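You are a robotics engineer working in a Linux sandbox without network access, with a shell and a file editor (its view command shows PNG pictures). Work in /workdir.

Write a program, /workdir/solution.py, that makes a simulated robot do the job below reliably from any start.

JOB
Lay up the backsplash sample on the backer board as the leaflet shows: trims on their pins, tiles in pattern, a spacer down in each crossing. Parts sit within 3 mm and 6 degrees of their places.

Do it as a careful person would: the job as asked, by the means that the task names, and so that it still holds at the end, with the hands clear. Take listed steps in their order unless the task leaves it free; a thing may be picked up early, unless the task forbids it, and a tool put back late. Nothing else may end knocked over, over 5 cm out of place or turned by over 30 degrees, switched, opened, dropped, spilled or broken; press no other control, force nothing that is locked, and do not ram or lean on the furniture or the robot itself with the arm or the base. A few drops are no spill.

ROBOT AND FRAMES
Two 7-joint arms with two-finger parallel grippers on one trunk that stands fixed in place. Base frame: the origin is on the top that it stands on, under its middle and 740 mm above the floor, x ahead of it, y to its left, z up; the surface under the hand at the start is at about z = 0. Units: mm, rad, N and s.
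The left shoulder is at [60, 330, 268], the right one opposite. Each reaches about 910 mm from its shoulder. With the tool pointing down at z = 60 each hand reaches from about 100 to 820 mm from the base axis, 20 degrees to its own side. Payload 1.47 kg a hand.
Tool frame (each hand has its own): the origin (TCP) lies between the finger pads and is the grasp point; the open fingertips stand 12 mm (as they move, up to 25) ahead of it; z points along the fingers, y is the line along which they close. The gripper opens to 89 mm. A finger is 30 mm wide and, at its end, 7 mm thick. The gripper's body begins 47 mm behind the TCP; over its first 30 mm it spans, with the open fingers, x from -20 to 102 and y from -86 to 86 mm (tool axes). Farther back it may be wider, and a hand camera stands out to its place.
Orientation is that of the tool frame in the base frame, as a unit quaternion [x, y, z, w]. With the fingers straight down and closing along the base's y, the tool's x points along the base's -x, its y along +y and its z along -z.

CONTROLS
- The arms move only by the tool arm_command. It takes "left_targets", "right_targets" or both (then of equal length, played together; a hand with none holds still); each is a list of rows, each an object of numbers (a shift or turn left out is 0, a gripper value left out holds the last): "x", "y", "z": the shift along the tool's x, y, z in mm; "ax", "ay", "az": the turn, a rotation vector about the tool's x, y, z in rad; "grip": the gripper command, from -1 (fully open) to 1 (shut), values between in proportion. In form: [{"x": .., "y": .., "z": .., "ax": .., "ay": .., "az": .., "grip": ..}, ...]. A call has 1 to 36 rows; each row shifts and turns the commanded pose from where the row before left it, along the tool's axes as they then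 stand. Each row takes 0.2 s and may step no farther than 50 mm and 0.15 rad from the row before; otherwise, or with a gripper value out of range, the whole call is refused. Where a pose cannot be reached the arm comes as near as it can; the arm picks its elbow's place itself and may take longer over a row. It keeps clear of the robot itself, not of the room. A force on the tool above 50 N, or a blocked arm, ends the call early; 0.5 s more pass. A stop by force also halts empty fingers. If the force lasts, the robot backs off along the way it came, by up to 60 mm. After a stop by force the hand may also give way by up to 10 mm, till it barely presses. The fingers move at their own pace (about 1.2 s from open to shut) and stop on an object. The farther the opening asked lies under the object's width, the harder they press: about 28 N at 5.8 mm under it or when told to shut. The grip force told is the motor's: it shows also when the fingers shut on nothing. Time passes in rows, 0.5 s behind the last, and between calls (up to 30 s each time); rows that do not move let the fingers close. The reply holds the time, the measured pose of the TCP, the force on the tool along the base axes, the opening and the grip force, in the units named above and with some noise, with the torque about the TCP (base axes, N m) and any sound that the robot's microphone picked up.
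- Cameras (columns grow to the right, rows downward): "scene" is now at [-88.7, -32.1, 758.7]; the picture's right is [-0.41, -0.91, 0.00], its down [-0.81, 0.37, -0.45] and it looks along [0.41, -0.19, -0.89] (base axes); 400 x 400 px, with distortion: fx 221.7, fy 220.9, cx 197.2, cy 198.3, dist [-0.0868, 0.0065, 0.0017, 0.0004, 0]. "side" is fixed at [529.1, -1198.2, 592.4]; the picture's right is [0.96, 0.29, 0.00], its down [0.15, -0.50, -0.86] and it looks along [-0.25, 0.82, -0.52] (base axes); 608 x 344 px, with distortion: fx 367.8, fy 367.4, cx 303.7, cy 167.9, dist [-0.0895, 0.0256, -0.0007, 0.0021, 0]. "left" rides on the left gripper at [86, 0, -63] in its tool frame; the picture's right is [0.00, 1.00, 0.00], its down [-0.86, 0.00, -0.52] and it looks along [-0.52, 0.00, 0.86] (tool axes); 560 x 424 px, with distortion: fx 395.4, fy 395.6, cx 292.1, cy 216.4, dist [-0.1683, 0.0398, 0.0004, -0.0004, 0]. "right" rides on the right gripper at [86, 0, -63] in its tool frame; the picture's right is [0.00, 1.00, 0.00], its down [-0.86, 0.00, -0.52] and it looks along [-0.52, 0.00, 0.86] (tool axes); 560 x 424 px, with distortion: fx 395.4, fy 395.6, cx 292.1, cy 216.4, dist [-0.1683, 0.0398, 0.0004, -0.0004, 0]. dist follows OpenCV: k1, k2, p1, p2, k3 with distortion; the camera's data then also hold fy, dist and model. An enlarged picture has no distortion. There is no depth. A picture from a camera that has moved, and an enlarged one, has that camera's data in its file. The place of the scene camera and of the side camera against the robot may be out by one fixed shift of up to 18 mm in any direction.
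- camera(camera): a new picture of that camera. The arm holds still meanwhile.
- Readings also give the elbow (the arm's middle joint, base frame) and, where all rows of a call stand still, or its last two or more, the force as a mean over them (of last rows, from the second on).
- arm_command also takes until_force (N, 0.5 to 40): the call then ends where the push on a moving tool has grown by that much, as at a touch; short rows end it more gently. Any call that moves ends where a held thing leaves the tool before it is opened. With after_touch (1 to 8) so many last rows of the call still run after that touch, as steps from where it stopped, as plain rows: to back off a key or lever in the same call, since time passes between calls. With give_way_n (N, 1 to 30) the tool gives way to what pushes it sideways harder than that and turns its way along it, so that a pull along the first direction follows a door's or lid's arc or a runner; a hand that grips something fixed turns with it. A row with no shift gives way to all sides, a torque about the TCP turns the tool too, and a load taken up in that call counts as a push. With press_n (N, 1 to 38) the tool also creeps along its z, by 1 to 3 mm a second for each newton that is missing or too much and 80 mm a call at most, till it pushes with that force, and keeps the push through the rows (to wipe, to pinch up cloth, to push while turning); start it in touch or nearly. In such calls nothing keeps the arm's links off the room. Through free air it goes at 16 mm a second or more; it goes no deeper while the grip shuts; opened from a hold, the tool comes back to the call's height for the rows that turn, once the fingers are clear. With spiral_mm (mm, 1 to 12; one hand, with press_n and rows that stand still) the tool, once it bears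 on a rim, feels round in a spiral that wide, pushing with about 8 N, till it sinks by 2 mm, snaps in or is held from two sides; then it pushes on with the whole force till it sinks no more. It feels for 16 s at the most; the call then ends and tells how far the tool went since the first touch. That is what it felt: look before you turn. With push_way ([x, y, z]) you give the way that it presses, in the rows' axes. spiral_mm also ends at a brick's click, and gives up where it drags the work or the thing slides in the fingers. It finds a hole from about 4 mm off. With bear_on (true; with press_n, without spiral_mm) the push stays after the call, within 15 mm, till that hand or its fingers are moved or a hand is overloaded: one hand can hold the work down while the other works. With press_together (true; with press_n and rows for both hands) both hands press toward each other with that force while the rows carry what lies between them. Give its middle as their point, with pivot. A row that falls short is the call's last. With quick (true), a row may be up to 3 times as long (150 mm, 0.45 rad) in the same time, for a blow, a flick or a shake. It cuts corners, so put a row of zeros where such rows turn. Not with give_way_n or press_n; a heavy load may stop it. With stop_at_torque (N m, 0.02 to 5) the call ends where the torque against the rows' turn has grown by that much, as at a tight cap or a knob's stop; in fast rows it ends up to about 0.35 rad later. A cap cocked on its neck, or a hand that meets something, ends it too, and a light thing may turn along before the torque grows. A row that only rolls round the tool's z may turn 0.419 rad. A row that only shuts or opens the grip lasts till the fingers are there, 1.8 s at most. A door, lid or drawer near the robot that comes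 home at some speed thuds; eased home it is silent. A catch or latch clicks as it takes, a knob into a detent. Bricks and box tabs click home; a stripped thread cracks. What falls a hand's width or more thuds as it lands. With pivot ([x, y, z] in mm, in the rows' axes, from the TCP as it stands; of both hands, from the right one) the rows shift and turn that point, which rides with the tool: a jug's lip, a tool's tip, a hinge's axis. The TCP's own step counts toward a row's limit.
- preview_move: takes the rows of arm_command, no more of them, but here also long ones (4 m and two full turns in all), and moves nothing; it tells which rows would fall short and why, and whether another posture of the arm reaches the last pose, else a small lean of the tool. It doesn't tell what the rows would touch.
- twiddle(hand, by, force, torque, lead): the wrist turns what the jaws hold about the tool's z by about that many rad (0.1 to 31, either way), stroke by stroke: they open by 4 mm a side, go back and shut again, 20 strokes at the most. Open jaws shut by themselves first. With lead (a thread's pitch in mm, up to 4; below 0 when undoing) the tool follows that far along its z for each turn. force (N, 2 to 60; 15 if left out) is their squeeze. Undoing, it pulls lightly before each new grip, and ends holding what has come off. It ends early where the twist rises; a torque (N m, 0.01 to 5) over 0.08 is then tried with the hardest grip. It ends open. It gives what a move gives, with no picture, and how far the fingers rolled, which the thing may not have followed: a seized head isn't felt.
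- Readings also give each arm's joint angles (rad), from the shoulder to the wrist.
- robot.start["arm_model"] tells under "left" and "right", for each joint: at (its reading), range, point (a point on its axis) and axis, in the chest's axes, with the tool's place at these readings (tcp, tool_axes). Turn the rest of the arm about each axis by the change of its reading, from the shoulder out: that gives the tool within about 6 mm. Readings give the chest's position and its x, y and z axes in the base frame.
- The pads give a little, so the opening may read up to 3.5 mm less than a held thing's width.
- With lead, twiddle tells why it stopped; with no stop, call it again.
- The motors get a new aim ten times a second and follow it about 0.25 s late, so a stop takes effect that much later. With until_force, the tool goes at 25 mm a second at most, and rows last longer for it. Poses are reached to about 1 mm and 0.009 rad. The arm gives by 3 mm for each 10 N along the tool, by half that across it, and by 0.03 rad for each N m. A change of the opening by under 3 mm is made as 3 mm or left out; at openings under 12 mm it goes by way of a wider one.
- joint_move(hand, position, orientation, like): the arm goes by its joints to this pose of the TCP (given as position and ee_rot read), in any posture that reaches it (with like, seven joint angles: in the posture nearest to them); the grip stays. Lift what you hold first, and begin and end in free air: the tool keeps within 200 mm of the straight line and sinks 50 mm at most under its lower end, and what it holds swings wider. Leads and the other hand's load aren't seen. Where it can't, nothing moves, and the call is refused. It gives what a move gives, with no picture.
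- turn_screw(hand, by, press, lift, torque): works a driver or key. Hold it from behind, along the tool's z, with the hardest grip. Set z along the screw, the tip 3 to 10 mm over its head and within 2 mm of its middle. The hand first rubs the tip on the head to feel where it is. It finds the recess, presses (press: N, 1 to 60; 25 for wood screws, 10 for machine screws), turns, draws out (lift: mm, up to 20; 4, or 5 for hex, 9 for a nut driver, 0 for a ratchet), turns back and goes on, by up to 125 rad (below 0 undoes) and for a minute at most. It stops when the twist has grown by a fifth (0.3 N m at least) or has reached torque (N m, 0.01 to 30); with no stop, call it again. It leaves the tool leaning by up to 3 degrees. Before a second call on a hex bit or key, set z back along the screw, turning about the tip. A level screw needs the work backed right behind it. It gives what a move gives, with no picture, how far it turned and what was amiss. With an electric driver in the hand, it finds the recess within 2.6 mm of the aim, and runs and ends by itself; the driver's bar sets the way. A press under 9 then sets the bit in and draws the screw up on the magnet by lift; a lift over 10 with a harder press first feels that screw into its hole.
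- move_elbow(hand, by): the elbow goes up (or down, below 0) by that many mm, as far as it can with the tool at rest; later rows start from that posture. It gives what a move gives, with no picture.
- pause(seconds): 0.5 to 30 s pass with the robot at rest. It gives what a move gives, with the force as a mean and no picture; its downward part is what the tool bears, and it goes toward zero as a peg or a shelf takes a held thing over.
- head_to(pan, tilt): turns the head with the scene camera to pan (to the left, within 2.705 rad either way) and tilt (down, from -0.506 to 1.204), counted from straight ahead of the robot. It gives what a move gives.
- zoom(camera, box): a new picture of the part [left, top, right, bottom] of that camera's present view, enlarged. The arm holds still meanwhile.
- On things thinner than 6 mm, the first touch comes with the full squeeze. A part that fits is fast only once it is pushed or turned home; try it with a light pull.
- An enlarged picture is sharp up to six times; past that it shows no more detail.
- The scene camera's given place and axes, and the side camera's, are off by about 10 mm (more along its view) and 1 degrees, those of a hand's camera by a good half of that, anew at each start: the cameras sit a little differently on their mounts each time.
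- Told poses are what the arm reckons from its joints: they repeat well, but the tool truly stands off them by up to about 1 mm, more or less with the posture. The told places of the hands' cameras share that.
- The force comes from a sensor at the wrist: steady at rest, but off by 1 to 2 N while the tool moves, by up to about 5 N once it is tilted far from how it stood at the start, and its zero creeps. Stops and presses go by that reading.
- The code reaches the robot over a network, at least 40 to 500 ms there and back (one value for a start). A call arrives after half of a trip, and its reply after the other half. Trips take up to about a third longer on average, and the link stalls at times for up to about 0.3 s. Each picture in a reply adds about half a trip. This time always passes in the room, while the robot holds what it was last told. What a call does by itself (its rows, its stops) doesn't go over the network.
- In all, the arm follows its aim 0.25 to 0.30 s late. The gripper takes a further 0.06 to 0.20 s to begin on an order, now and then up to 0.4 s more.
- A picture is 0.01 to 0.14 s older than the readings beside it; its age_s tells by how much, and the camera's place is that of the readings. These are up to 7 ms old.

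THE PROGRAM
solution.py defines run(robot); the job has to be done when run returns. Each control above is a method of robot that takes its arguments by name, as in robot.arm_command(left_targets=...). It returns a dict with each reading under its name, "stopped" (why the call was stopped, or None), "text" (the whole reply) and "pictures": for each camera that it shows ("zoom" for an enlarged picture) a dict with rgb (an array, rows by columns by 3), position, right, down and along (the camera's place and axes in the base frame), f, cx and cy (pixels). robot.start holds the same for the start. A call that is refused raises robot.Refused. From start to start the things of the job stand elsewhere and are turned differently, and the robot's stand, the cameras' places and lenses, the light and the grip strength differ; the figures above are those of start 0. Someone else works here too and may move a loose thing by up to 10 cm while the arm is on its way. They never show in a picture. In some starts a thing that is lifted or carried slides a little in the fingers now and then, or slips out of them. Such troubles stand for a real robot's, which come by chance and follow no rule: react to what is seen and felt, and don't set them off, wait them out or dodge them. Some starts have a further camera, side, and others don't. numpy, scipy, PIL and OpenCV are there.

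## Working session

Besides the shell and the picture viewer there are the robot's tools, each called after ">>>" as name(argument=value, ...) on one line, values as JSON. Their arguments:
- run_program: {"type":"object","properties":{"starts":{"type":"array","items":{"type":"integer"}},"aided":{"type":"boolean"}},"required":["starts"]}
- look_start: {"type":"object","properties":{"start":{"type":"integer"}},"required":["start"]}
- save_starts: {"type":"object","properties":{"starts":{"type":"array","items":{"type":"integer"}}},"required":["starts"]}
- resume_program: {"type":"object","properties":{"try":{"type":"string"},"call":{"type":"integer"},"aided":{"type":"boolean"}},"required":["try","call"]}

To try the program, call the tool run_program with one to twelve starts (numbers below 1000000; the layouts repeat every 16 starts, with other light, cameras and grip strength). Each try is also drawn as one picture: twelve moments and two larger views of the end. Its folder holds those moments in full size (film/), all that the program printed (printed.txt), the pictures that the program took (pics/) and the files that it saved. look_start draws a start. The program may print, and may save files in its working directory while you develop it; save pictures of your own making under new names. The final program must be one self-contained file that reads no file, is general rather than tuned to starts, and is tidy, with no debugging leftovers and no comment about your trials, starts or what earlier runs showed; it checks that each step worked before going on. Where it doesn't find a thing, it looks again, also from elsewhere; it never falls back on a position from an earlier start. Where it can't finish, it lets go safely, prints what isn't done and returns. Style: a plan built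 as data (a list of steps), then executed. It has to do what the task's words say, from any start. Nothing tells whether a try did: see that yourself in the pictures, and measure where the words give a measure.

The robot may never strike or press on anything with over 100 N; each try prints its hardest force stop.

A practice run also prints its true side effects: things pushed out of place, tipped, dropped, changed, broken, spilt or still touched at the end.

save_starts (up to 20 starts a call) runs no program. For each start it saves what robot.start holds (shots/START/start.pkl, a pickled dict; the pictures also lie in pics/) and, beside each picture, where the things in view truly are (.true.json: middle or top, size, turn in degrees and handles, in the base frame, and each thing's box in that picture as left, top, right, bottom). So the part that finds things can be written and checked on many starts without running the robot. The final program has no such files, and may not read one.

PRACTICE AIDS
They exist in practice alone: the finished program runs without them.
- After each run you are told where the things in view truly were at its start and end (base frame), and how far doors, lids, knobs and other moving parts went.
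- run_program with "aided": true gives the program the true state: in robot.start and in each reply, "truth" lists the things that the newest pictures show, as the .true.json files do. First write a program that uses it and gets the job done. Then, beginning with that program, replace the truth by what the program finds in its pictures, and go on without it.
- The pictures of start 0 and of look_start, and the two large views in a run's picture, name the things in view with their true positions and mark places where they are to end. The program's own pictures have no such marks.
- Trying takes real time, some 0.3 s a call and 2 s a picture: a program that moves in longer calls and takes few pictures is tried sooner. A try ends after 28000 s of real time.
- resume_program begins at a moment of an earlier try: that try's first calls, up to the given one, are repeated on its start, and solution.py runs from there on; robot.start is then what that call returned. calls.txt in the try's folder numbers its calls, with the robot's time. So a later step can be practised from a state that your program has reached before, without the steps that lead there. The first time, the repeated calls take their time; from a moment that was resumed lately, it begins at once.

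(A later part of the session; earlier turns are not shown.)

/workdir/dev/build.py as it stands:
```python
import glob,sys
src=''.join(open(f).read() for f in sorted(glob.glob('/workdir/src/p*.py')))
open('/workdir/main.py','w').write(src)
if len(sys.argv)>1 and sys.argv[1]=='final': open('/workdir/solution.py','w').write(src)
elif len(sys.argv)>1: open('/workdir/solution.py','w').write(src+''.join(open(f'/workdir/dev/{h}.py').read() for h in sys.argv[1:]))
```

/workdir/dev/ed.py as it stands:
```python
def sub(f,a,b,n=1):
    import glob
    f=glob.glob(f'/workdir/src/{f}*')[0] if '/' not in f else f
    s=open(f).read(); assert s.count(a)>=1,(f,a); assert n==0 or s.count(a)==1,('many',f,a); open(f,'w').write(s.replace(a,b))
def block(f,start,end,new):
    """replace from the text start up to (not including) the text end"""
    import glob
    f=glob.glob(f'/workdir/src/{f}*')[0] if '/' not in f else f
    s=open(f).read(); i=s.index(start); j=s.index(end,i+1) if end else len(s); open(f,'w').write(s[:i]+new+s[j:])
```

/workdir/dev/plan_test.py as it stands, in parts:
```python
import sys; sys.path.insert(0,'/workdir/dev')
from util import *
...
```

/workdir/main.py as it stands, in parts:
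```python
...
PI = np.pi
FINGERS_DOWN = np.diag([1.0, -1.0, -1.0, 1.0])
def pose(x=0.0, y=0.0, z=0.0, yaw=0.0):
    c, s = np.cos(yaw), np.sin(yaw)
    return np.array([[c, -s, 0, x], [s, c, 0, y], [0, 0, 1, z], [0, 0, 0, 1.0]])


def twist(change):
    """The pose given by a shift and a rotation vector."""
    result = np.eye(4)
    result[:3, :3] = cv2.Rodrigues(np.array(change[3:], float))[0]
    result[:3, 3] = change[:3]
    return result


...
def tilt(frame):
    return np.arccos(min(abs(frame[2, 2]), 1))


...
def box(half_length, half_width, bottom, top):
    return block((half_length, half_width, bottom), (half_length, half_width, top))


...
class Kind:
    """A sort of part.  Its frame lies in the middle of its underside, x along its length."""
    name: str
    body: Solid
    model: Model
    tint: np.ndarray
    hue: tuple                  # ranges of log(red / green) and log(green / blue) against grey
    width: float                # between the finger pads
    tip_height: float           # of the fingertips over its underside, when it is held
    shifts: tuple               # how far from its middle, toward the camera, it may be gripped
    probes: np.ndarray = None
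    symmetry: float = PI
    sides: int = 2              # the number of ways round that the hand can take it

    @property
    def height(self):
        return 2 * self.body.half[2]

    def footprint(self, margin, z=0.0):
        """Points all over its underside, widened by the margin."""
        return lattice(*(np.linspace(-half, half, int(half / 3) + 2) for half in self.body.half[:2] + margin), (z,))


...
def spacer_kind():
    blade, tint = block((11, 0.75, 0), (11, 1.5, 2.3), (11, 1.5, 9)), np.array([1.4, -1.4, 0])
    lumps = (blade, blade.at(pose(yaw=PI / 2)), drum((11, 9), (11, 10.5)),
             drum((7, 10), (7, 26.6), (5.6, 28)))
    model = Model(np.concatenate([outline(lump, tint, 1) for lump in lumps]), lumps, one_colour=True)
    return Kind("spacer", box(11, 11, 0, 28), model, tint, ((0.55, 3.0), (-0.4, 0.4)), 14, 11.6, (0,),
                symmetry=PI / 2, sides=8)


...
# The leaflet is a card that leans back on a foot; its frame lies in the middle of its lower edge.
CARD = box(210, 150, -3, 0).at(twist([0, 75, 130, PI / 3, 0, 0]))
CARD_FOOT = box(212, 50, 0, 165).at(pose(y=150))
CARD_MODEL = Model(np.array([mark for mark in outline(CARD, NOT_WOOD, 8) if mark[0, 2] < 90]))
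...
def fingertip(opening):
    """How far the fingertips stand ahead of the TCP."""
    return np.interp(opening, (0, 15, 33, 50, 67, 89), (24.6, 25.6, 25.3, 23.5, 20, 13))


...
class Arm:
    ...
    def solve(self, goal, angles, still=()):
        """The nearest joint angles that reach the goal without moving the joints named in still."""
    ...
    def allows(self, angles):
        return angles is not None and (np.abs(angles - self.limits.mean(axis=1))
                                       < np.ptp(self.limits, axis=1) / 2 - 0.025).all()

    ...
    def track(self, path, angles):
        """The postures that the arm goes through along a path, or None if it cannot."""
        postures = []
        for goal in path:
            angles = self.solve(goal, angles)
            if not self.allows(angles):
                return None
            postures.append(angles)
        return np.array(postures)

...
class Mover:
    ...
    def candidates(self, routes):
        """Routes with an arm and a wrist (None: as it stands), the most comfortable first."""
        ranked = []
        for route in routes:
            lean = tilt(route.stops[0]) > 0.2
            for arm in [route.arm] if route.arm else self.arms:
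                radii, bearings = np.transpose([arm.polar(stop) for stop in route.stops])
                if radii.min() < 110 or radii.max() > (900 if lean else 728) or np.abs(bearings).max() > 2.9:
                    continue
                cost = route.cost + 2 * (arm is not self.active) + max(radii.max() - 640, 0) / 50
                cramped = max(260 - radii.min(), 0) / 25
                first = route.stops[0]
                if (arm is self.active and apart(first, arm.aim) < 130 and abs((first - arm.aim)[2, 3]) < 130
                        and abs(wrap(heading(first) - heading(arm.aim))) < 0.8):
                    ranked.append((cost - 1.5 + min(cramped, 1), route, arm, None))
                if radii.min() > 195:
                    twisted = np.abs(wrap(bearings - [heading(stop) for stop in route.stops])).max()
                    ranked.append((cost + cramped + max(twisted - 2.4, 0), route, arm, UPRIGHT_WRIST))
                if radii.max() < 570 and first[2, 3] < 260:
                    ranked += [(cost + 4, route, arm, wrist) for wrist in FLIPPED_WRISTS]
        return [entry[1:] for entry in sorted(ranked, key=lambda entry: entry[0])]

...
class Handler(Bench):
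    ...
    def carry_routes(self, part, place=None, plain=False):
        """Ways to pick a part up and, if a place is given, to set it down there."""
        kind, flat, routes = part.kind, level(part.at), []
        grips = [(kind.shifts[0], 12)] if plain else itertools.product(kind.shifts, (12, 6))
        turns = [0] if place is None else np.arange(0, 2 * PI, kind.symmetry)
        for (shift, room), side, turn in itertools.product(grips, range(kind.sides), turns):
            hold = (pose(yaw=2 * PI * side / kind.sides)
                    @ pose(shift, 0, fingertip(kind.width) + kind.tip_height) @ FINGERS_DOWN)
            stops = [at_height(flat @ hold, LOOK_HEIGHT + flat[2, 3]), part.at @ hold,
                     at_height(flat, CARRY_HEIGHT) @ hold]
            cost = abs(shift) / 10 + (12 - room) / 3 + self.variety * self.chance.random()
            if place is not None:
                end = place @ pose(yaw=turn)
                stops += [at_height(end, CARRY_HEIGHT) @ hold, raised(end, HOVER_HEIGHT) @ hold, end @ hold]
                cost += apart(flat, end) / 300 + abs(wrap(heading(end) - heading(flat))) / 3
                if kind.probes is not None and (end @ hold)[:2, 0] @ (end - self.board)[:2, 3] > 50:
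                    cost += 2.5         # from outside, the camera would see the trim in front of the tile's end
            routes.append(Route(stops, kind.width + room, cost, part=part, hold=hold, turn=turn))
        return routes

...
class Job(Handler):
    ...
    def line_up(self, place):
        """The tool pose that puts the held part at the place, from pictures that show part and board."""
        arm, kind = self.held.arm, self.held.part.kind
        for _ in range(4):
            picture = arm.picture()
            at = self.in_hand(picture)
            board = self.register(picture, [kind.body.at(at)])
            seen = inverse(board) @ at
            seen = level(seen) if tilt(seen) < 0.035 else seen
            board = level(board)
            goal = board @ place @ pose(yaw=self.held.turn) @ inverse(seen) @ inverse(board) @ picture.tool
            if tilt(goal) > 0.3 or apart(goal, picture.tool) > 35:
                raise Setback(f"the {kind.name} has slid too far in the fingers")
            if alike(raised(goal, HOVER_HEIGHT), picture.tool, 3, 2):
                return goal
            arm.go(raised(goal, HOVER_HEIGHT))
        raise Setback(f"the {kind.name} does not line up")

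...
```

```bash
cd /workdir && cat > /tmp/e1.py <<'EOF'
import sys; sys.path.insert(0,'/workdir/dev')
from ed import *
sub('p4','''            angles = self.solve(goal, angles)
            if not self.allows(angles):
                return None
''','''            free = self.solve(goal, angles)
            angles = free if self.allows(free) else self.solve(goal, angles, still=(4,))
            if not self.allows(angles):
                return None
''')
sub('p2','''    sides: int = 2              # the number of ways round that the hand can take it
''','''    sides: int = 2              # the number of ways round that the hand can take it
    leans: tuple = (0,)         # of the hand that takes it, about the line between the pads
''')
sub('p2','symmetry=PI / 2, sides=8)','symmetry=PI / 2, sides=8, leans=(0, 0.22, -0.22))')
sub('p7','''        grips = [(kind.shifts[0], 12)] if plain else itertools.product(kind.shifts, (12, 6))
''','''        grips = [(kind.shifts[0], 0, 12)] if plain else itertools.product(kind.shifts, kind.leans, (12, 6))
''')
sub('p7','''        for (shift, room), side, turn in itertools.product(grips, range(kind.sides), turns):
            hold = (pose(yaw=2 * PI * side / kind.sides)
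                    @ pose(shift, 0, fingertip(kind.width) + kind.tip_height) @ FINGERS_DOWN)
''','''        for (shift, lean, room), side, turn in itertools.product(grips, range(kind.sides), turns):
            hold = (pose(yaw=2 * PI * side / kind.sides) @ pose(shift, 0, kind.tip_height + 11 * abs(lean))
                    @ FINGERS_DOWN @ twist([0, 0, 0, 0, lean, 0]) @ pose(z=-fingertip(kind.width)))
''')
sub('p7','cost = abs(shift) / 10 + (12 - room) / 3 +','cost = abs(shift) / 10 + 40 * abs(lean) + (12 - room) / 3 +')
sub('p8','if tilt(goal) > 0.3 or','if tilt(goal) > 0.36 or')
sub('p5','lean = tilt(route.stops[0]) > 0.2','lean = tilt(route.stops[0]) > 0.3')
sub('p2','CARD = box(210, 150, -3, 0)','CARD = box(212, 150, -3, 0)')
sub('p2','CARD_FOOT = box(212, 50','CARD_FOOT = box(213, 50')
EOF
python3 /tmp/e1.py && python3 dev/build.py hook job && cat dev/job.py && ls runs && ls runs/008* | head -20 && timeout 550 python3 dev/plan_test.py $(ls runs | grep '^008' ) 2>&1 | cut -c1-330
```

```text
def _truth(j, kindname=None, near=None):
    t = _S['last'].get('truth')
    if not t or near is None: return ''
    b = [x for x in t if x['name'] != 'backer board']
    if not b: return ''
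    x = min(b, key=lambda x: norm(np.array(x['centre'][:2]) - near[:2, 3]))
    return f" TRUE {x['centre']} y{x['yaw']} t{x['tilt']}"
def _fit(f): return f"{f.hits}/{f.match.in_view} pin{f.pinning}"
_pf = Picture.fit
def _pf2(self, *a, **k):
    r = _pf(self, *a, **k); _S.setdefault('fits', []).append(r); _S['fits'] = _S['fits'][-50:]; return r
Picture.fit = _pf2
def _best(at): return next((_fit(f) for f in _S['fits'][::-1] if f.at is at), _fit(_S['fits'][-1]))
_wrap(Handler, 'in_hand', lambda s, r, pic: f"#{pic.n} hold {_p(s.held.hold)} {_best(r)}")
_wrap(Handler, 'pick_up', lambda s, r, route: f"{route.part.kind.name} {_p(route.part.at)} hold {_p(route.hold)} w {route.arm.opening}" + _truth(s, near=route.part.at))
_wrap(Job, 'line_up', lambda s, r, place: f"goal {_p(r)} from {_p(s.held.arm.tool)}")
_wrap(Arm, 'feel_down', lambda s, r, by, force: f"by {by:.1f} short {r:.1f}")
_wrap(Job, 'gauge', lambda s, r, pic, part, **k: f"#{pic.n} {part.kind.name} {_p(r[0])} {_fit(_S['fits'][-1])}" + _truth(s, near=part.at))
_wrap(Handler, 'move_aside', lambda s, r, *a: f"-> {r}")
_drag = Handler.drag
def _drag2(route):
    _log('drag', route.part.kind.name, (route.stops[2] - route.stops[1])[:2, 3] @ _S['job'].board[:2, :2], _p(route.stops[1])); _drag(route)
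Handler.drag = staticmethod(_drag2)
_wrap(Handler, 'drag_clear', lambda s, r, *a: f"-> {r}")
_wrap(Job, 'lay', lambda s, r, step: f"===== {step.name}: {_p(s.laid[step])} misfit {s.misfit(step, s.laid[step]):.2f}")
_wrap(Job, 'doubtful_steps', lambda s, r: f"DOUBT {[x.name for x in r]}")
_wrap(Bench, 'refind_board', lambda s, r: f"REFOUND {_p(s.board)}")
_run = run
def run(robot):
    try: _run(_Robot(robot))
    except Exception: _log(_tb.format_exc()); print(_tb.format_exc()[-600:])
    print(_S['t'], _S['n'], 'cpu %.0f' % _time.process_time(), 'setbacks', open('log.txt').read().count('SETBACK'))
002_start0
003_start0
004_start0
005_start13
006_start0
007_start1
007_start2
007_start3
007_start6
008_start100
008_start101
008_start103
008_start104
008_start106
008_start107
009_start0
009_start100
009_start103
010_start0
010_start100
010_start103
011_start103
runs/008_start100:
calls.txt
film
film.png
log.txt
pics
pics.pkl
printed.txt
solution.py

runs/008_start101:
calls.txt
film
film.png
log.txt
pics
pics.pkl
printed.txt
solution.py

[] 008_start100 (312.0,-289.6,0.0 y-90.3) r3 r2 r1 r1 l1 l1 r2 r2 r1 r1 r1 r2 rF2 r2 r1 r1 r1 r1 r1 r2
[] 008_start101 (422.0,-7.0,0.0 y-178.9) [trim (-1.6,171.3,0.0 y56.3) relay k=0 0s] rF2!GO r1 l2 r1 r4 r5 l1 l2 l1 l1 [white (790.7,84.0,0.0 y170.2) NOGRASP 0s] [white (900.8,-226.6,0.0 y100.5) NOGRASP 0s] [green (817.8,-89.9,0.0 y44.6) NOGRASP 0s] l1 l1 l1 l1 l1 r1
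[] 008_start103 (278.9,-384.6,0.0 y-88.6) r3 r2 l3 r1 rF1 r1 r2 r2 r1 r2 r2 r2 rF2 r1 rF1 r1 r1 r1 r1 rF1
[] 008_start104 (309.9,-277.9,0.0 y-92.2) r2 r2 r1 rF1 l1 l1 r2 r1 r2 r1 rF1 r2 r5 r2 r1 r1 r1 r1 r1 r10
[] 008_start106 (316.0,117.7,0.0 y-94.5) r3 rF2 r1 r1 l1 l1 l2 l2 l1 l1 l5 lF1 lF2 l2 l1 l1 l1 l1 l1 r10
[] 008_start107 (300.7,-297.6,0.0 y-87.6) r2 r2 l1 r2 l1 l1 r2 r2 r1 r1 rF1 r2 [white (610.0,40.1,0.0 y86.4) relay k=0 2s] r2 r1 r1 r1 r1 r1 r1
```

>>> run_program(starts=[200,201,202,203,204,205,206,207], aided=true)

```text
start 200: the program ran to its end; ended at 1107 s after 769 calls; force stops 0; side effects: none; picture: runs/012_start200/film.png
truly, at the start (base frame, mm): backer board middle [310.0, -278.0, 11.0], turned -92.0 degrees; edge trim middle [223.0, -760.0, 6.0], turned -92.0 degrees; edge trim middle [216.0, -675.0, 6.0], turned -99.0 degrees; wall tile middle [217.0, -550.0, 5.0], turned -93.0 degrees; wall tile middle [555.0, 171.0, 5.0], turned 12.0 degrees; wall tile middle [263.0, 98.0, 5.0], turned -79.0 degrees; wall tile middle [600.0, 57.0, 5.0], turned -137.0 degrees; wall tile middle [10.0, -135.0, 5.0], turned -120.0 degrees; wall tile middle [366.0, 183.0, 5.0], turned 93.0 degrees; liner tile middle [499.0, -628.0, 5.0], turned -101.0 degrees; liner tile middle [400.0, -591.0, 5.0], turned -10.0 degrees; liner tile middle [29.0, -471.0, 5.0], turned 74.0 degrees; wall tile middle [77.0, 135.0, 5.0], turned -58.0 degrees; wall tile middle [416.0, 6.0, 5.0], turned -83.0 degrees; wall tile middle [302.0, -34.0, 5.0], turned 2.0 degrees; cross spacer middle [503.0, 8.0, 14.0], turned 81.0 degrees
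truly, at the end (base frame, mm): backer board middle [310.0, -278.0, 11.0], turned -92.0 degrees; edge trim middle [308.0, -447.0, 19.0], turned -92.0 degrees; edge trim middle [319.0, -108.0, 19.0], turned -92.0 degrees; wall tile middle [237.0, -384.0, 17.0], turned -92.0 degrees; wall tile middle [387.0, -280.0, 17.0], turned 88.0 degrees; wall tile middle [295.0, -278.0, 17.0], turned -91.0 degrees; wall tile middle [291.0, -386.0, 17.0], turned -92.0 degrees; wall tile middle [383.0, -389.0, 17.0], turned -92.0 degrees; wall tile middle [298.0, -168.0, 17.0], turned 88.0 degrees; liner tile middle [344.0, -169.0, 17.0], turned -92.0 degrees; liner tile middle [338.0, -387.0, 17.0], turned 88.0 degrees; liner tile middle [341.0, -278.0, 17.0], turned 89.0 degrees; wall tile middle [390.0, -171.0, 17.0], turned -92.0 degrees; wall tile middle [239.0, -276.0, 17.0], turned -92.0 degrees; wall tile middle [243.0, -167.0, 17.0], turned 88.0 degrees; cross spacer middle [362.0, -224.0, 27.0], turned 87.0 degrees
The sample is laid up.
1106.9 184 cpu 34 setbacks 3

start 201: the program ran to its end; ended at 3262 s after 1921 calls; force stops 1, the hardest at 50 N; side effects: none; picture: runs/012_start201/film.png
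truly, at the start (base frame, mm): backer board middle [312.0, -290.0, 11.0], turned -90.0 degrees; edge trim middle [235.0, -704.0, 6.0], turned -89.0 degrees; edge trim middle [267.0, -771.0, 6.0], turned 107.0 degrees; wall tile middle [215.0, -567.0, 5.0], turned -77.0 degrees; wall tile middle [568.0, 155.0, 5.0], turned 24.0 degrees; wall tile middle [135.0, -11.0, 5.0], turned -98.0 degrees; wall tile middle [450.0, 0.0, 5.0], turned -98.0 degrees; wall tile middle [440.0, 129.0, 5.0], turned 120.0 degrees; wall tile middle [586.0, 29.0, 5.0], turned -55.0 degrees; liner tile middle [445.0, -586.0, 5.0], turned -80.0 degrees; liner tile middle [336.0, -597.0, 5.0], turned 147.0 degrees; liner tile middle [12.0, -495.0, 5.0], turned -84.0 degrees; wall tile middle [168.0, 118.0, 5.0], turned 177.0 degrees; wall tile middle [303.0, 41.0, 5.0], turned -80.0 degrees; wall tile middle [215.0, -35.0, 5.0], turned -86.0 degrees; cross spacer middle [472.0, -171.0, 14.0], turned -131.0 degrees
truly, at the end (base frame, mm): backer board middle [312.0, -290.0, 11.0], turned -90.0 degrees; edge trim middle [316.0, -120.0, 19.0], turned -90.0 degrees; edge trim middle [315.0, -460.0, 19.0], turned 90.0 degrees; wall tile middle [297.0, -289.0, 17.0], turned -90.0 degrees; wall tile middle [296.0, -399.0, 17.0], turned 90.0 degrees; wall tile middle [242.0, -398.0, 17.0], turned -89.0 degrees; wall tile middle [297.0, -181.0, 17.0], turned -90.0 degrees; wall tile middle [389.0, -397.0, 17.0], turned 90.0 degrees; wall tile middle [389.0, -290.0, 17.0], turned -90.0 degrees; liner tile middle [342.0, -398.0, 17.0], turned -90.0 degrees; liner tile middle [342.0, -181.0, 17.0], turned 90.0 degrees; liner tile middle [343.0, -290.0, 17.0], turned -90.0 degrees; wall tile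 middle [389.0, -182.0, 17.0], turned 90.0 degrees; wall tile middle [242.0, -290.0, 17.0], turned -90.0 degrees; wall tile middle [243.0, -181.0, 17.0], turned -90.0 degrees; cross spacer middle [324.0, -236.0, 27.0], turned -90.0 degrees
Stopped: no spacer can be brought to its place.
Not done: right spacer over row 3
3261.8 570 cpu 217 setbacks 23

start 202: the program ran to its end; ended at 1652 s after 965 calls; force stops 0; side effects: none; picture: runs/012_start202/film.png
truly, at the start (base frame, mm): backer board middle [317.0, 118.0, 11.0], turned -95.0 degrees; edge trim middle [432.0, -388.0, 6.0], turned -77.0 degrees; edge trim middle [221.0, -343.0, 6.0], turned 89.0 degrees; wall tile middle [128.0, -54.0, 5.0], turned -90.0 degrees; wall tile middle [482.0, 552.0, 5.0], turned -93.0 degrees; wall tile middle [27.0, 456.0, 5.0], turned 164.0 degrees; wall tile middle [455.0, 383.0, 5.0], turned -92.0 degrees; wall tile middle [213.0, 392.0, 5.0], turned -108.0 degrees; wall tile middle [405.0, 529.0, 5.0], turned -87.0 degrees; liner tile middle [468.0, -170.0, 5.0], turned 93.0 degrees; liner tile middle [173.0, -212.0, 5.0], turned -39.0 degrees; liner tile middle [312.0, -160.0, 5.0], turned -90.0 degrees; wall tile middle [215.0, 554.0, 5.0], turned 179.0 degrees; wall tile middle [334.0, 392.0, 5.0], turned -75.0 degrees; wall tile middle [82.0, 184.0, 5.0], turned 131.0 degrees; cross spacer middle [599.0, 384.0, 14.0], turned 24.0 degrees
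truly, at the end (base frame, mm): backer board middle [317.0, 118.0, 11.0], turned -95.0 degrees; edge trim middle [334.0, 287.0, 19.0], turned -95.0 degrees; edge trim middle [305.0, -51.0, 19.0], turned 85.0 degrees; wall tile middle [237.0, 15.0, 17.0], turned -94.0 degrees; wall tile middle [395.0, 110.0, 17.0], turned -95.0 degrees; wall tile middle [385.0, 2.0, 17.0], turned 85.0 degrees; wall tile middle [311.0, 227.0, 17.0], turned -95.0 degrees; wall tile middle [403.0, 219.0, 17.0], turned -95.0 degrees; wall tile middle [292.0, 10.0, 17.0], turned -95.0 degrees; liner tile middle [338.0, 6.0, 17.0], turned 85.0 degrees; liner tile middle [348.0, 114.0, 17.0], turned -95.0 degrees; liner tile middle [357.0, 223.0, 17.0], turned -95.0 degrees; wall tile middle [302.0, 119.0, 17.0], turned -95.0 degrees; wall tile middle [247.0, 123.0, 17.0], turned -95.0 degrees; wall tile middle [257.0, 232.0, 17.0], turned 85.0 degrees; cross spacer middle [372.0, 166.0, 27.0], turned -3.0 degrees
The sample is laid up.
1651.4 233 cpu 58 setbacks 9

start 203: the program ran to its end; ended at 1037 s after 829 calls; force stops 0; side effects: none; picture: runs/012_start203/film.png
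truly, at the start (base frame, mm): backer board middle [301.0, -298.0, 11.0], turned -88.0 degrees; edge trim middle [298.0, -692.0, 6.0], turned -91.0 degrees; edge trim middle [287.0, -760.0, 6.0], turned 111.0 degrees; wall tile middle [145.0, -611.0, 5.0], turned 169.0 degrees; wall tile middle [447.0, 163.0, 5.0], turned -91.0 degrees; wall tile middle [296.0, 133.0, 5.0], turned -100.0 degrees; wall tile middle [455.0, -4.0, 5.0], turned -80.0 degrees; wall tile middle [611.0, 40.0, 5.0], turned 86.0 degrees; wall tile middle [377.0, 104.0, 5.0], turned -87.0 degrees; liner tile middle [342.0, -585.0, 5.0], turned -115.0 degrees; liner tile middle [502.0, -643.0, 5.0], turned -87.0 degrees; liner tile middle [125.0, -479.0, 5.0], turned -102.0 degrees; wall tile middle [88.0, 110.0, 5.0], turned -128.0 degrees; wall tile middle [376.0, -19.0, 5.0], turned -89.0 degrees; wall tile middle [101.0, -140.0, 5.0], turned -77.0 degrees; cross spacer middle [537.0, -9.0, 14.0], turned -97.0 degrees
truly, at the end (base frame, mm): backer board middle [301.0, -298.0, 11.0], turned -87.0 degrees; edge trim middle [297.0, -128.0, 19.0], turned -87.0 degrees; edge trim middle [312.0, -467.0, 19.0], turned 92.0 degrees; wall tile middle [285.0, -298.0, 17.0], turned 92.0 degrees; wall tile middle [378.0, -295.0, 17.0], turned -87.0 degrees; wall tile middle [236.0, -409.0, 17.0], turned -87.0 degrees; wall tile middle [281.0, -190.0, 17.0], turned -88.0 degrees; wall tile middle [382.0, -403.0, 17.0], turned -88.0 degrees; wall tile middle [290.0, -407.0, 17.0], turned -87.0 degrees; liner tile middle [327.0, -188.0, 17.0], turned -88.0 degrees; liner tile middle [337.0, -405.0, 17.0], turned -87.0 degrees; liner tile middle [332.0, -297.0, 17.0], turned -87.0 degrees; wall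 tile middle [374.0, -185.0, 17.0], turned 92.0 degrees; wall tile middle [231.0, -300.0, 17.0], turned -88.0 degrees; wall tile middle [227.0, -192.0, 17.0], turned -87.0 degrees; cross spacer middle [353.0, -351.0, 27.0], turned -89.0 degrees
The sample is laid up.
1036.7 199 cpu 37 setbacks 3

start 204: the program ran to its end; ended at 2688 s after 1900 calls; force stops 0; side effects: none; picture: runs/012_start204/film.png
truly, at the start (base frame, mm): backer board middle [312.0, -190.0, 11.0], turned -90.0 degrees; edge trim middle [320.0, -575.0, 6.0], turned -90.0 degrees; edge trim middle [430.0, -643.0, 6.0], turned 107.0 degrees; wall tile middle [165.0, -595.0, 5.0], turned -83.0 degrees; wall tile middle [537.0, 268.0, 5.0], turned -52.0 degrees; wall tile middle [282.0, 215.0, 5.0], turned -82.0 degrees; wall tile middle [456.0, 111.0, 5.0], turned -97.0 degrees; wall tile middle [260.0, 67.0, 5.0], turned -87.0 degrees; wall tile middle [376.0, 263.0, 5.0], turned -107.0 degrees; liner tile middle [427.0, -491.0, 5.0], turned -86.0 degrees; liner tile middle [216.0, -477.0, 5.0], turned 37.0 degrees; liner tile middle [152.0, -140.0, 5.0], turned -87.0 degrees; wall tile middle [175.0, 262.0, 5.0], turned 75.0 degrees; wall tile middle [340.0, 66.0, 5.0], turned -84.0 degrees; wall tile middle [131.0, 59.0, 5.0], turned 94.0 degrees; cross spacer middle [528.0, 128.0, 14.0], turned 73.0 degrees
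truly, at the end (base frame, mm): backer board middle [312.0, -190.0, 11.0], turned -90.0 degrees; edge trim middle [316.0, -20.0, 19.0], turned -90.0 degrees; edge trim middle [315.0, -359.0, 19.0], turned 90.0 degrees; wall tile middle [390.0, -81.0, 17.0], turned -90.0 degrees; wall tile middle [390.0, -190.0, 17.0], turned -90.0 degrees; wall tile middle [296.0, -190.0, 17.0], turned -90.0 degrees; wall tile middle [297.0, -81.0, 17.0], turned -90.0 degrees; wall tile middle [243.0, -83.0, 17.0], turned -91.0 degrees; wall tile middle [296.0, -299.0, 17.0], turned -90.0 degrees; liner tile middle [343.0, -298.0, 17.0], turned -90.0 degrees; liner tile middle [343.0, -190.0, 17.0], turned 90.0 degrees; liner tile middle [344.0, -82.0, 17.0], turned -90.0 degrees; wall tile middle [389.0, -298.0, 17.0], turned -90.0 degrees; wall tile middle [242.0, -191.0, 17.0], turned -90.0 degrees; wall tile middle [243.0, -299.0, 17.0], turned 90.0 degrees; cross spacer middle [324.0, -136.0, 27.0], turned 88.0 degrees
Stopped: no green tile can be brought to its place.
Not done: left green tile of row 2; right blue liner of row 3; left spacer over row 3; right spacer over row 3
2687.5 366 cpu 134 setbacks 19

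start 205: the program ran to its end; ended at 1259 s after 915 calls; force stops 0; side effects: none; picture: runs/012_start205/film.png
truly, at the start (base frame, mm): backer board middle [312.0, -290.0, 11.0], turned -90.0 degrees; edge trim middle [327.0, -679.0, 6.0], turned -90.0 degrees; edge trim middle [284.0, -750.0, 6.0], turned -82.0 degrees; wall tile middle [112.0, -186.0, 5.0], turned -58.0 degrees; wall tile middle [401.0, 138.0, 5.0], turned 24.0 degrees; wall tile middle [259.0, 168.0, 5.0], turned -165.0 degrees; wall tile middle [573.0, 40.0, 5.0], turned -6.0 degrees; wall tile middle [281.0, 25.0, 5.0], turned -71.0 degrees; wall tile middle [583.0, 150.0, 5.0], turned 176.0 degrees; liner tile middle [447.0, -571.0, 5.0], turned -107.0 degrees; liner tile middle [366.0, -572.0, 5.0], turned -72.0 degrees; liner tile middle [225.0, -592.0, 5.0], turned -102.0 degrees; wall tile middle [140.0, 149.0, 5.0], turned -66.0 degrees; wall tile middle [425.0, -26.0, 5.0], turned -97.0 degrees; wall tile middle [151.0, -48.0, 5.0], turned -88.0 degrees; cross spacer middle [559.0, -44.0, 14.0], turned 47.0 degrees
truly, at the end (base frame, mm): backer board middle [312.0, -290.0, 11.0], turned -90.0 degrees; edge trim middle [315.0, -121.0, 19.0], turned -90.0 degrees; edge trim middle [315.0, -460.0, 19.0], turned -90.0 degrees; wall tile middle [112.0, -186.0, 5.0], turned -58.0 degrees; wall tile middle [243.0, -290.0, 17.0], turned 90.0 degrees; wall tile middle [429.0, -96.0, 16.0], turned -35.0 degrees; wall tile middle [650.0, 26.0, 5.0], turned -7.0 degrees; wall tile middle [242.0, -181.0, 17.0], turned -90.0 degrees; wall tile middle [297.0, -399.0, 17.0], turned 90.0 degrees; liner tile middle [343.0, -398.0, 17.0], turned -90.0 degrees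; liner tile middle [342.0, -182.0, 17.0], turned -90.0 degrees; liner tile middle [342.0, -290.0, 17.0], turned -90.0 degrees; wall tile middle [296.0, -290.0, 17.0], turned -90.0 degrees; wall tile middle [296.0, -182.0, 17.0], turned -90.0 degrees; wall tile middle [244.0, -399.0, 17.0], turned 91.0 degrees; cross spacer middle [559.0, -44.0, 14.0], turned 47.0 degrees
Stopped: no white tile can be brought to its place.
Not done: left white tile of row 4; right white tile of row 4; middle green tile of row 4; left spacer over row 1; right spacer over row 1; left spacer over row 2; right spacer over row 2; left spacer over row 3; right spacer over row 3
1259.0 226 cpu 55 setbacks 16

start 206: the program ran to its end; ended at 2615 s after 1455 calls; force stops 0; side effects: none; picture: runs/012_start206/film.png
truly, at the start (base frame, mm): backer board middle [312.0, -190.0, 11.0], turned -90.0 degrees; edge trim middle [302.0, -585.0, 6.0], turned -89.0 degrees; edge trim middle [298.0, -665.0, 6.0], turned -89.0 degrees; wall tile middle [188.0, -452.0, 5.0], turned 104.0 degrees; wall tile middle [545.0, 212.0, 5.0], turned 116.0 degrees; wall tile middle [295.0, 237.0, 5.0], turned -89.0 degrees; wall tile middle [460.0, 82.0, 5.0], turned -100.0 degrees; wall tile middle [300.0, 49.0, 5.0], turned -178.0 degrees; wall tile middle [380.0, 252.0, 5.0], turned -72.0 degrees; liner tile middle [544.0, -540.0, 5.0], turned 85.0 degrees; liner tile middle [431.0, -448.0, 5.0], turned -84.0 degrees; liner tile middle [327.0, -487.0, 5.0], turned -113.0 degrees; wall tile middle [32.0, 143.0, 5.0], turned -165.0 degrees; wall tile middle [108.0, -123.0, 5.0], turned -94.0 degrees; wall tile middle [190.0, 138.0, 5.0], turned -163.0 degrees; cross spacer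 middle [479.0, -8.0, 14.0], turned -26.0 degrees
truly, at the end (base frame, mm): backer board middle [312.0, -190.0, 11.0], turned -90.0 degrees; edge trim middle [314.0, -21.0, 19.0], turned -90.0 degrees; edge trim middle [316.0, -360.0, 19.0], turned -90.0 degrees; wall tile middle [242.0, -299.0, 17.0], turned 90.0 degrees; wall tile middle [389.0, -190.0, 17.0], turned 90.0 degrees; wall tile middle [296.0, -191.0, 17.0], turned -90.0 degrees; wall tile middle [242.0, -191.0, 17.0], turned -90.0 degrees; wall tile middle [242.0, -83.0, 17.0], turned -90.0 degrees; wall tile middle [296.0, -81.0, 17.0], turned -90.0 degrees; liner tile middle [343.0, -191.0, 17.0], turned 90.0 degrees; liner tile middle [343.0, -82.0, 17.0], turned -90.0 degrees; liner tile middle [342.0, -299.0, 17.0], turned -89.0 degrees; wall tile middle [389.0, -299.0, 17.0], turned -90.0 degrees; wall tile middle [296.0, -299.0, 17.0], turned -90.0 degrees; wall tile middle [389.0, -82.0, 17.0], turned -90.0 degrees; cross spacer middle [269.0, -245.0, 27.0], turned 0.0 degrees
Stopped: no blue liner can be brought to its place.
Not done: left blue liner of row 3; right spacer over row 3
2614.9 397 cpu 139 setbacks 14

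start 207: the program ran to its end; ended at 2530 s after 2232 calls; force stops 0; side effects: none; picture: runs/012_start207/film.png
truly, at the start (base frame, mm): backer board middle [311.0, -292.0, 11.0], turned -89.0 degrees; edge trim middle [257.0, -736.0, 6.0], turned 90.0 degrees; edge trim middle [419.0, -672.0, 6.0], turned -93.0 degrees; wall tile middle [98.0, -559.0, 5.0], turned 149.0 degrees; wall tile middle [580.0, 160.0, 5.0], turned 103.0 degrees; wall tile middle [296.0, 84.0, 5.0], turned -98.0 degrees; wall tile middle [462.0, 11.0, 5.0], turned -92.0 degrees; wall tile middle [82.0, -214.0, 5.0], turned -162.0 degrees; wall tile middle [374.0, 157.0, 5.0], turned -91.0 degrees; liner tile middle [487.0, -540.0, 5.0], turned -11.0 degrees; liner tile middle [309.0, -563.0, 5.0], turned -80.0 degrees; liner tile middle [78.0, -436.0, 5.0], turned 162.0 degrees; wall tile middle [167.0, 127.0, 5.0], turned -83.0 degrees; wall tile middle [387.0, 5.0, 5.0], turned -86.0 degrees; wall tile middle [152.0, -14.0, 5.0], turned 39.0 degrees; cross spacer middle [455.0, 157.0, 14.0], turned -152.0 degrees
truly, at the end (base frame, mm): backer board middle [311.0, -292.0, 11.0], turned -89.0 degrees; edge trim middle [315.0, -461.0, 19.0], turned 90.0 degrees; edge trim middle [312.0, -123.0, 19.0], turned -89.0 degrees; wall tile middle [243.0, -400.0, 17.0], turned 91.0 degrees; wall tile middle [580.0, 160.0, 5.0], turned 103.0 degrees; wall tile middle [295.0, -293.0, 17.0], turned -89.0 degrees; wall tile middle [295.0, -184.0, 17.0], turned -90.0 degrees; wall tile middle [82.0, -214.0, 5.0], turned -162.0 degrees; wall tile middle [297.0, -401.0, 17.0], turned -89.0 degrees; liner tile middle [343.0, -400.0, 17.0], turned 91.0 degrees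; liner tile middle [341.0, -183.0, 17.0], turned -89.0 degrees; liner tile middle [78.0, -436.0, 5.0], turned 162.0 degrees; wall tile middle [167.0, 127.0, 5.0], turned -83.0 degrees; wall tile middle [241.0, -293.0, 17.0], turned -89.0 degrees; wall tile middle [240.0, -184.0, 17.0], turned 90.0 degrees; cross spacer middle [455.0, 157.0, 14.0], turned -152.0 degrees
Stopped: a finger met something on its way down.
Not done: middle blue liner of row 3; left white tile of row 4; right white tile of row 4; middle green tile of row 4; left spacer over row 1; right spacer over row 1; left spacer over row 2; right spacer over row 2; left spacer over row 3; right spacer over row 3
2530.4 208 cpu 90 setbacks 24
```

```bash
cd /workdir && cat dev/L; for s in 200 202 203 205; do echo "== $s"; grep "SETBACK\|DOUBT \[.\+\]\|move_aside\|drag_clear\|REFOUND\|Traceback" runs/012_start$s/log.txt | cut -c1-110; done
```

```text
#!/bin/bash
# usage: L run [from-time] [to-time] ; hides plain calls unless V=1
f=$(ls -d /workdir/runs/$1*|head -1)/log.txt
awk -v a=${2:-0} -v b=${3:-99999} '{t=substr($0,2,6)+0; if($0~/^\[/) on=(t>=a&&t<=b); if(on) print}' $f | { if [ -z "$V" ]; then grep -v '^\[[^]]*\]    \. ' ; else cat; fi; } | sed -e 's/ \[cpu 0\.[0-9]*\]//' -e 's/ q \[[^]]*\]//' -e 's/  */ /g' | cut -c1-${W:-170}
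== 200
[ 365.4 c232] SETBACK the left hand did not get where it was sent
[ 374.3 c239] doubtful_steps DOUBT ['right white tile of row 1'] [cpu 0.78]
[ 679.8 c468] SETBACK a finger met something on its way down
[ 689.2 c474] doubtful_steps DOUBT ['left trim', 'right white tile of row 1', 'middle green tile of row 1', 'l
[ 720.4 c499] SETBACK the white tile is not where it was
[ 729.6 c504] doubtful_steps DOUBT ['left trim', 'right white tile of row 1'] [cpu 0.77]
[ 900.5 c631] doubtful_steps DOUBT ['right white tile of row 4'] [cpu 1.29]
[1099.0 c765] doubtful_steps DOUBT ['left spacer over row 2'] [cpu 1.55]
== 202
[ 674.9 c392] SETBACK the left hand did not get where it was sent
[ 702.9 c404] doubtful_steps DOUBT [] [cpu 1.08]
[ 910.3 c543] move_aside -> True [cpu 1.09]
[1033.2 c614] doubtful_steps DOUBT ['left trim'] [cpu 1.45]
[1240.8 c746] SETBACK a finger met something on its way down
[1262.2 c757] doubtful_steps DOUBT ['right spacer over row 1', 'left spacer over row 3'] [cpu 2.31]
[1286.0 c771] SETBACK a finger met something on its way down
[1307.1 c782] doubtful_steps DOUBT ['left spacer over row 1', 'right spacer over row 1'] [cpu 2.16]
[1330.8 c796] SETBACK a finger met something on its way down
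[1352.1 c807] doubtful_steps DOUBT ['right spacer over row 1'] [cpu 2.18]
[1372.6 c819] SETBACK a finger met something on its way down
[1394.0 c830] doubtful_steps DOUBT ['right spacer over row 1'] [cpu 2.13]
[1415.0 c842] SETBACK a finger met something on its way down
[1436.7 c853] doubtful_steps DOUBT ['right spacer over row 1'] [cpu 2.00]
[1458.3 c865] SETBACK a finger met something on its way down
[1479.4 c876] doubtful_steps DOUBT [] [cpu 1.91]
[1498.4 c886] SETBACK a finger met something on its way down
[1519.7 c897] doubtful_steps DOUBT ['right spacer over row 1'] [cpu 1.99]
[1541.5 c909] SETBACK a finger met something on its way down
[1562.7 c920] doubtful_steps DOUBT ['right spacer over row 1'] [cpu 2.09]
[1619.2 c949] doubtful_steps DOUBT ['right white tile of row 4'] [cpu 2.03]
== 203
[ 581.6 c450] move_aside -> True [cpu 0.56]
[ 665.5 c524] doubtful_steps DOUBT ['left white tile of row 1', 'right blue liner of row 3'] [cpu 1.72]
[ 865.8 c711] SETBACK the spacer does not go down
[ 895.2 c728] doubtful_steps DOUBT ['left white tile of row 1'] [cpu 1.90]
[ 931.3 c757] SETBACK the right hand did not get where it was sent
[ 953.5 c771] doubtful_steps DOUBT [] [cpu 1.48]
[ 975.7 c787] SETBACK the right hand did not get where it was sent
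[ 997.4 c800] doubtful_steps DOUBT [] [cpu 1.46]
[1030.3 c825] doubtful_steps DOUBT ['right spacer over row 3'] [cpu 1.53]
== 205
[ 173.8 c106] SETBACK the right hand did not get where it was sent
[ 184.1 c113] doubtful_steps DOUBT [] [cpu 0.71]
[ 317.2 c225] SETBACK the green tile is not where it was
[ 328.8 c233] doubtful_steps DOUBT ['right white tile of row 1'] [cpu 0.69]
[ 398.6 c282] SETBACK the right hand did not get where it was sent
[ 407.1 c289] doubtful_steps DOUBT ['left white tile of row 1'] [cpu 0.72]
[ 429.9 c303] SETBACK the right hand did not get where it was sent
[ 439.3 c310] doubtful_steps DOUBT ['left white tile of row 1'] [cpu 0.74]
[ 642.2 c484] SETBACK the right hand did not get where it was sent
[ 652.6 c493] doubtful_steps DOUBT ['right white tile of row 1'] [cpu 1.27]
[ 665.3 c505] move_aside -> False [cpu 0.00]
[ 665.3 c505] drag_clear -> False [cpu 0.00]
[ 665.3 c505] SETBACK no blue liner can be brought to its place
[ 678.2 c515] doubtful_steps DOUBT ['left trim', 'right white tile of row 1', 'left green tile of row 2'] [cpu
[ 760.2 c580] SETBACK the right hand did not get where it was sent
[ 768.0 c587] doubtful_steps DOUBT ['left white tile of row 1', 'right white tile of row 1', 'left green tile 
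[ 788.4 c602] move_aside -> False [cpu 0.01]
[ 788.4 c602] drag_clear -> False [cpu 0.07]
[ 788.4 c602] SETBACK no white tile can be brought to its place
[ 803.1 c614] doubtful_steps DOUBT ['left white tile of row 1', 'right white tile of row 1'] [cpu 0.82]
[ 819.3 c627] move_aside -> False [cpu 0.01]
[ 819.3 c627] drag_clear -> False [cpu 0.08]
[ 819.3 c627] SETBACK no white tile can be brought to its place
[ 841.6 c641] doubtful_steps DOUBT ['left white tile of row 1', 'right white tile of row 1'] [cpu 0.91]
[ 858.5 c654] move_aside -> False [cpu 0.01]
[ 858.5 c654] drag_clear -> False [cpu 0.08]
[ 858.5 c654] SETBACK no white tile can be brought to its place
[ 879.3 c668] doubtful_steps DOUBT ['left white tile of row 1', 'right white tile of row 1'] [cpu 0.80]
[ 903.4 c680] move_aside -> False [cpu 0.01]
[ 903.4 c680] drag_clear -> False [cpu 0.07]
[ 903.4 c680] SETBACK no white tile can be brought to its place
[ 942.1 c700] doubtful_steps DOUBT ['left white tile of row 1', 'right white tile of row 1'] [cpu 0.84]
[ 970.9 c728] move_aside -> False [cpu 0.01]
[ 970.9 c728] drag_clear -> False [cpu 0.08]
[ 970.9 c728] SETBACK no white tile can be brought to its place
[ 988.4 c741] doubtful_steps DOUBT ['left white tile of row 1', 'right white tile of row 1'] [cpu 0.91]
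[1055.8 c783] move_aside -> False [cpu 0.01]
[1055.8 c783] drag_clear -> False [cpu 0.07]
[1055.8 c783] SETBACK no white tile can be brought to its place
[1082.4 c798] doubtful_steps DOUBT ['left white tile of row 1', 'right white tile of row 1'] [cpu 0.80]
[1098.7 c811] move_aside -> False [cpu 0.01]
[1098.7 c811] drag_clear -> False [cpu 0.07]
[1098.7 c811] SETBACK no white tile can be brought to its place
[1118.8 c826] doubtful_steps DOUBT ['left white tile of row 1', 'right white tile of row 1'] [cpu 0.89]
[1170.4 c853] move_aside -> False [cpu 0.01]
[1170.4 c853] drag_clear -> False [cpu 0.09]
[1170.4 c853] SETBACK no white tile can be brought to its place
[1190.6 c866] doubtful_steps DOUBT ['left white tile of row 1', 'right white tile of row 1'] [cpu 0.97]
[1252.1 c912] move_aside -> False [cpu 0.01]
[1252.1 c912] drag_clear -> False [cpu 0.08]
[1252.1 c912] SETBACK no white tile can be brought to its place
```

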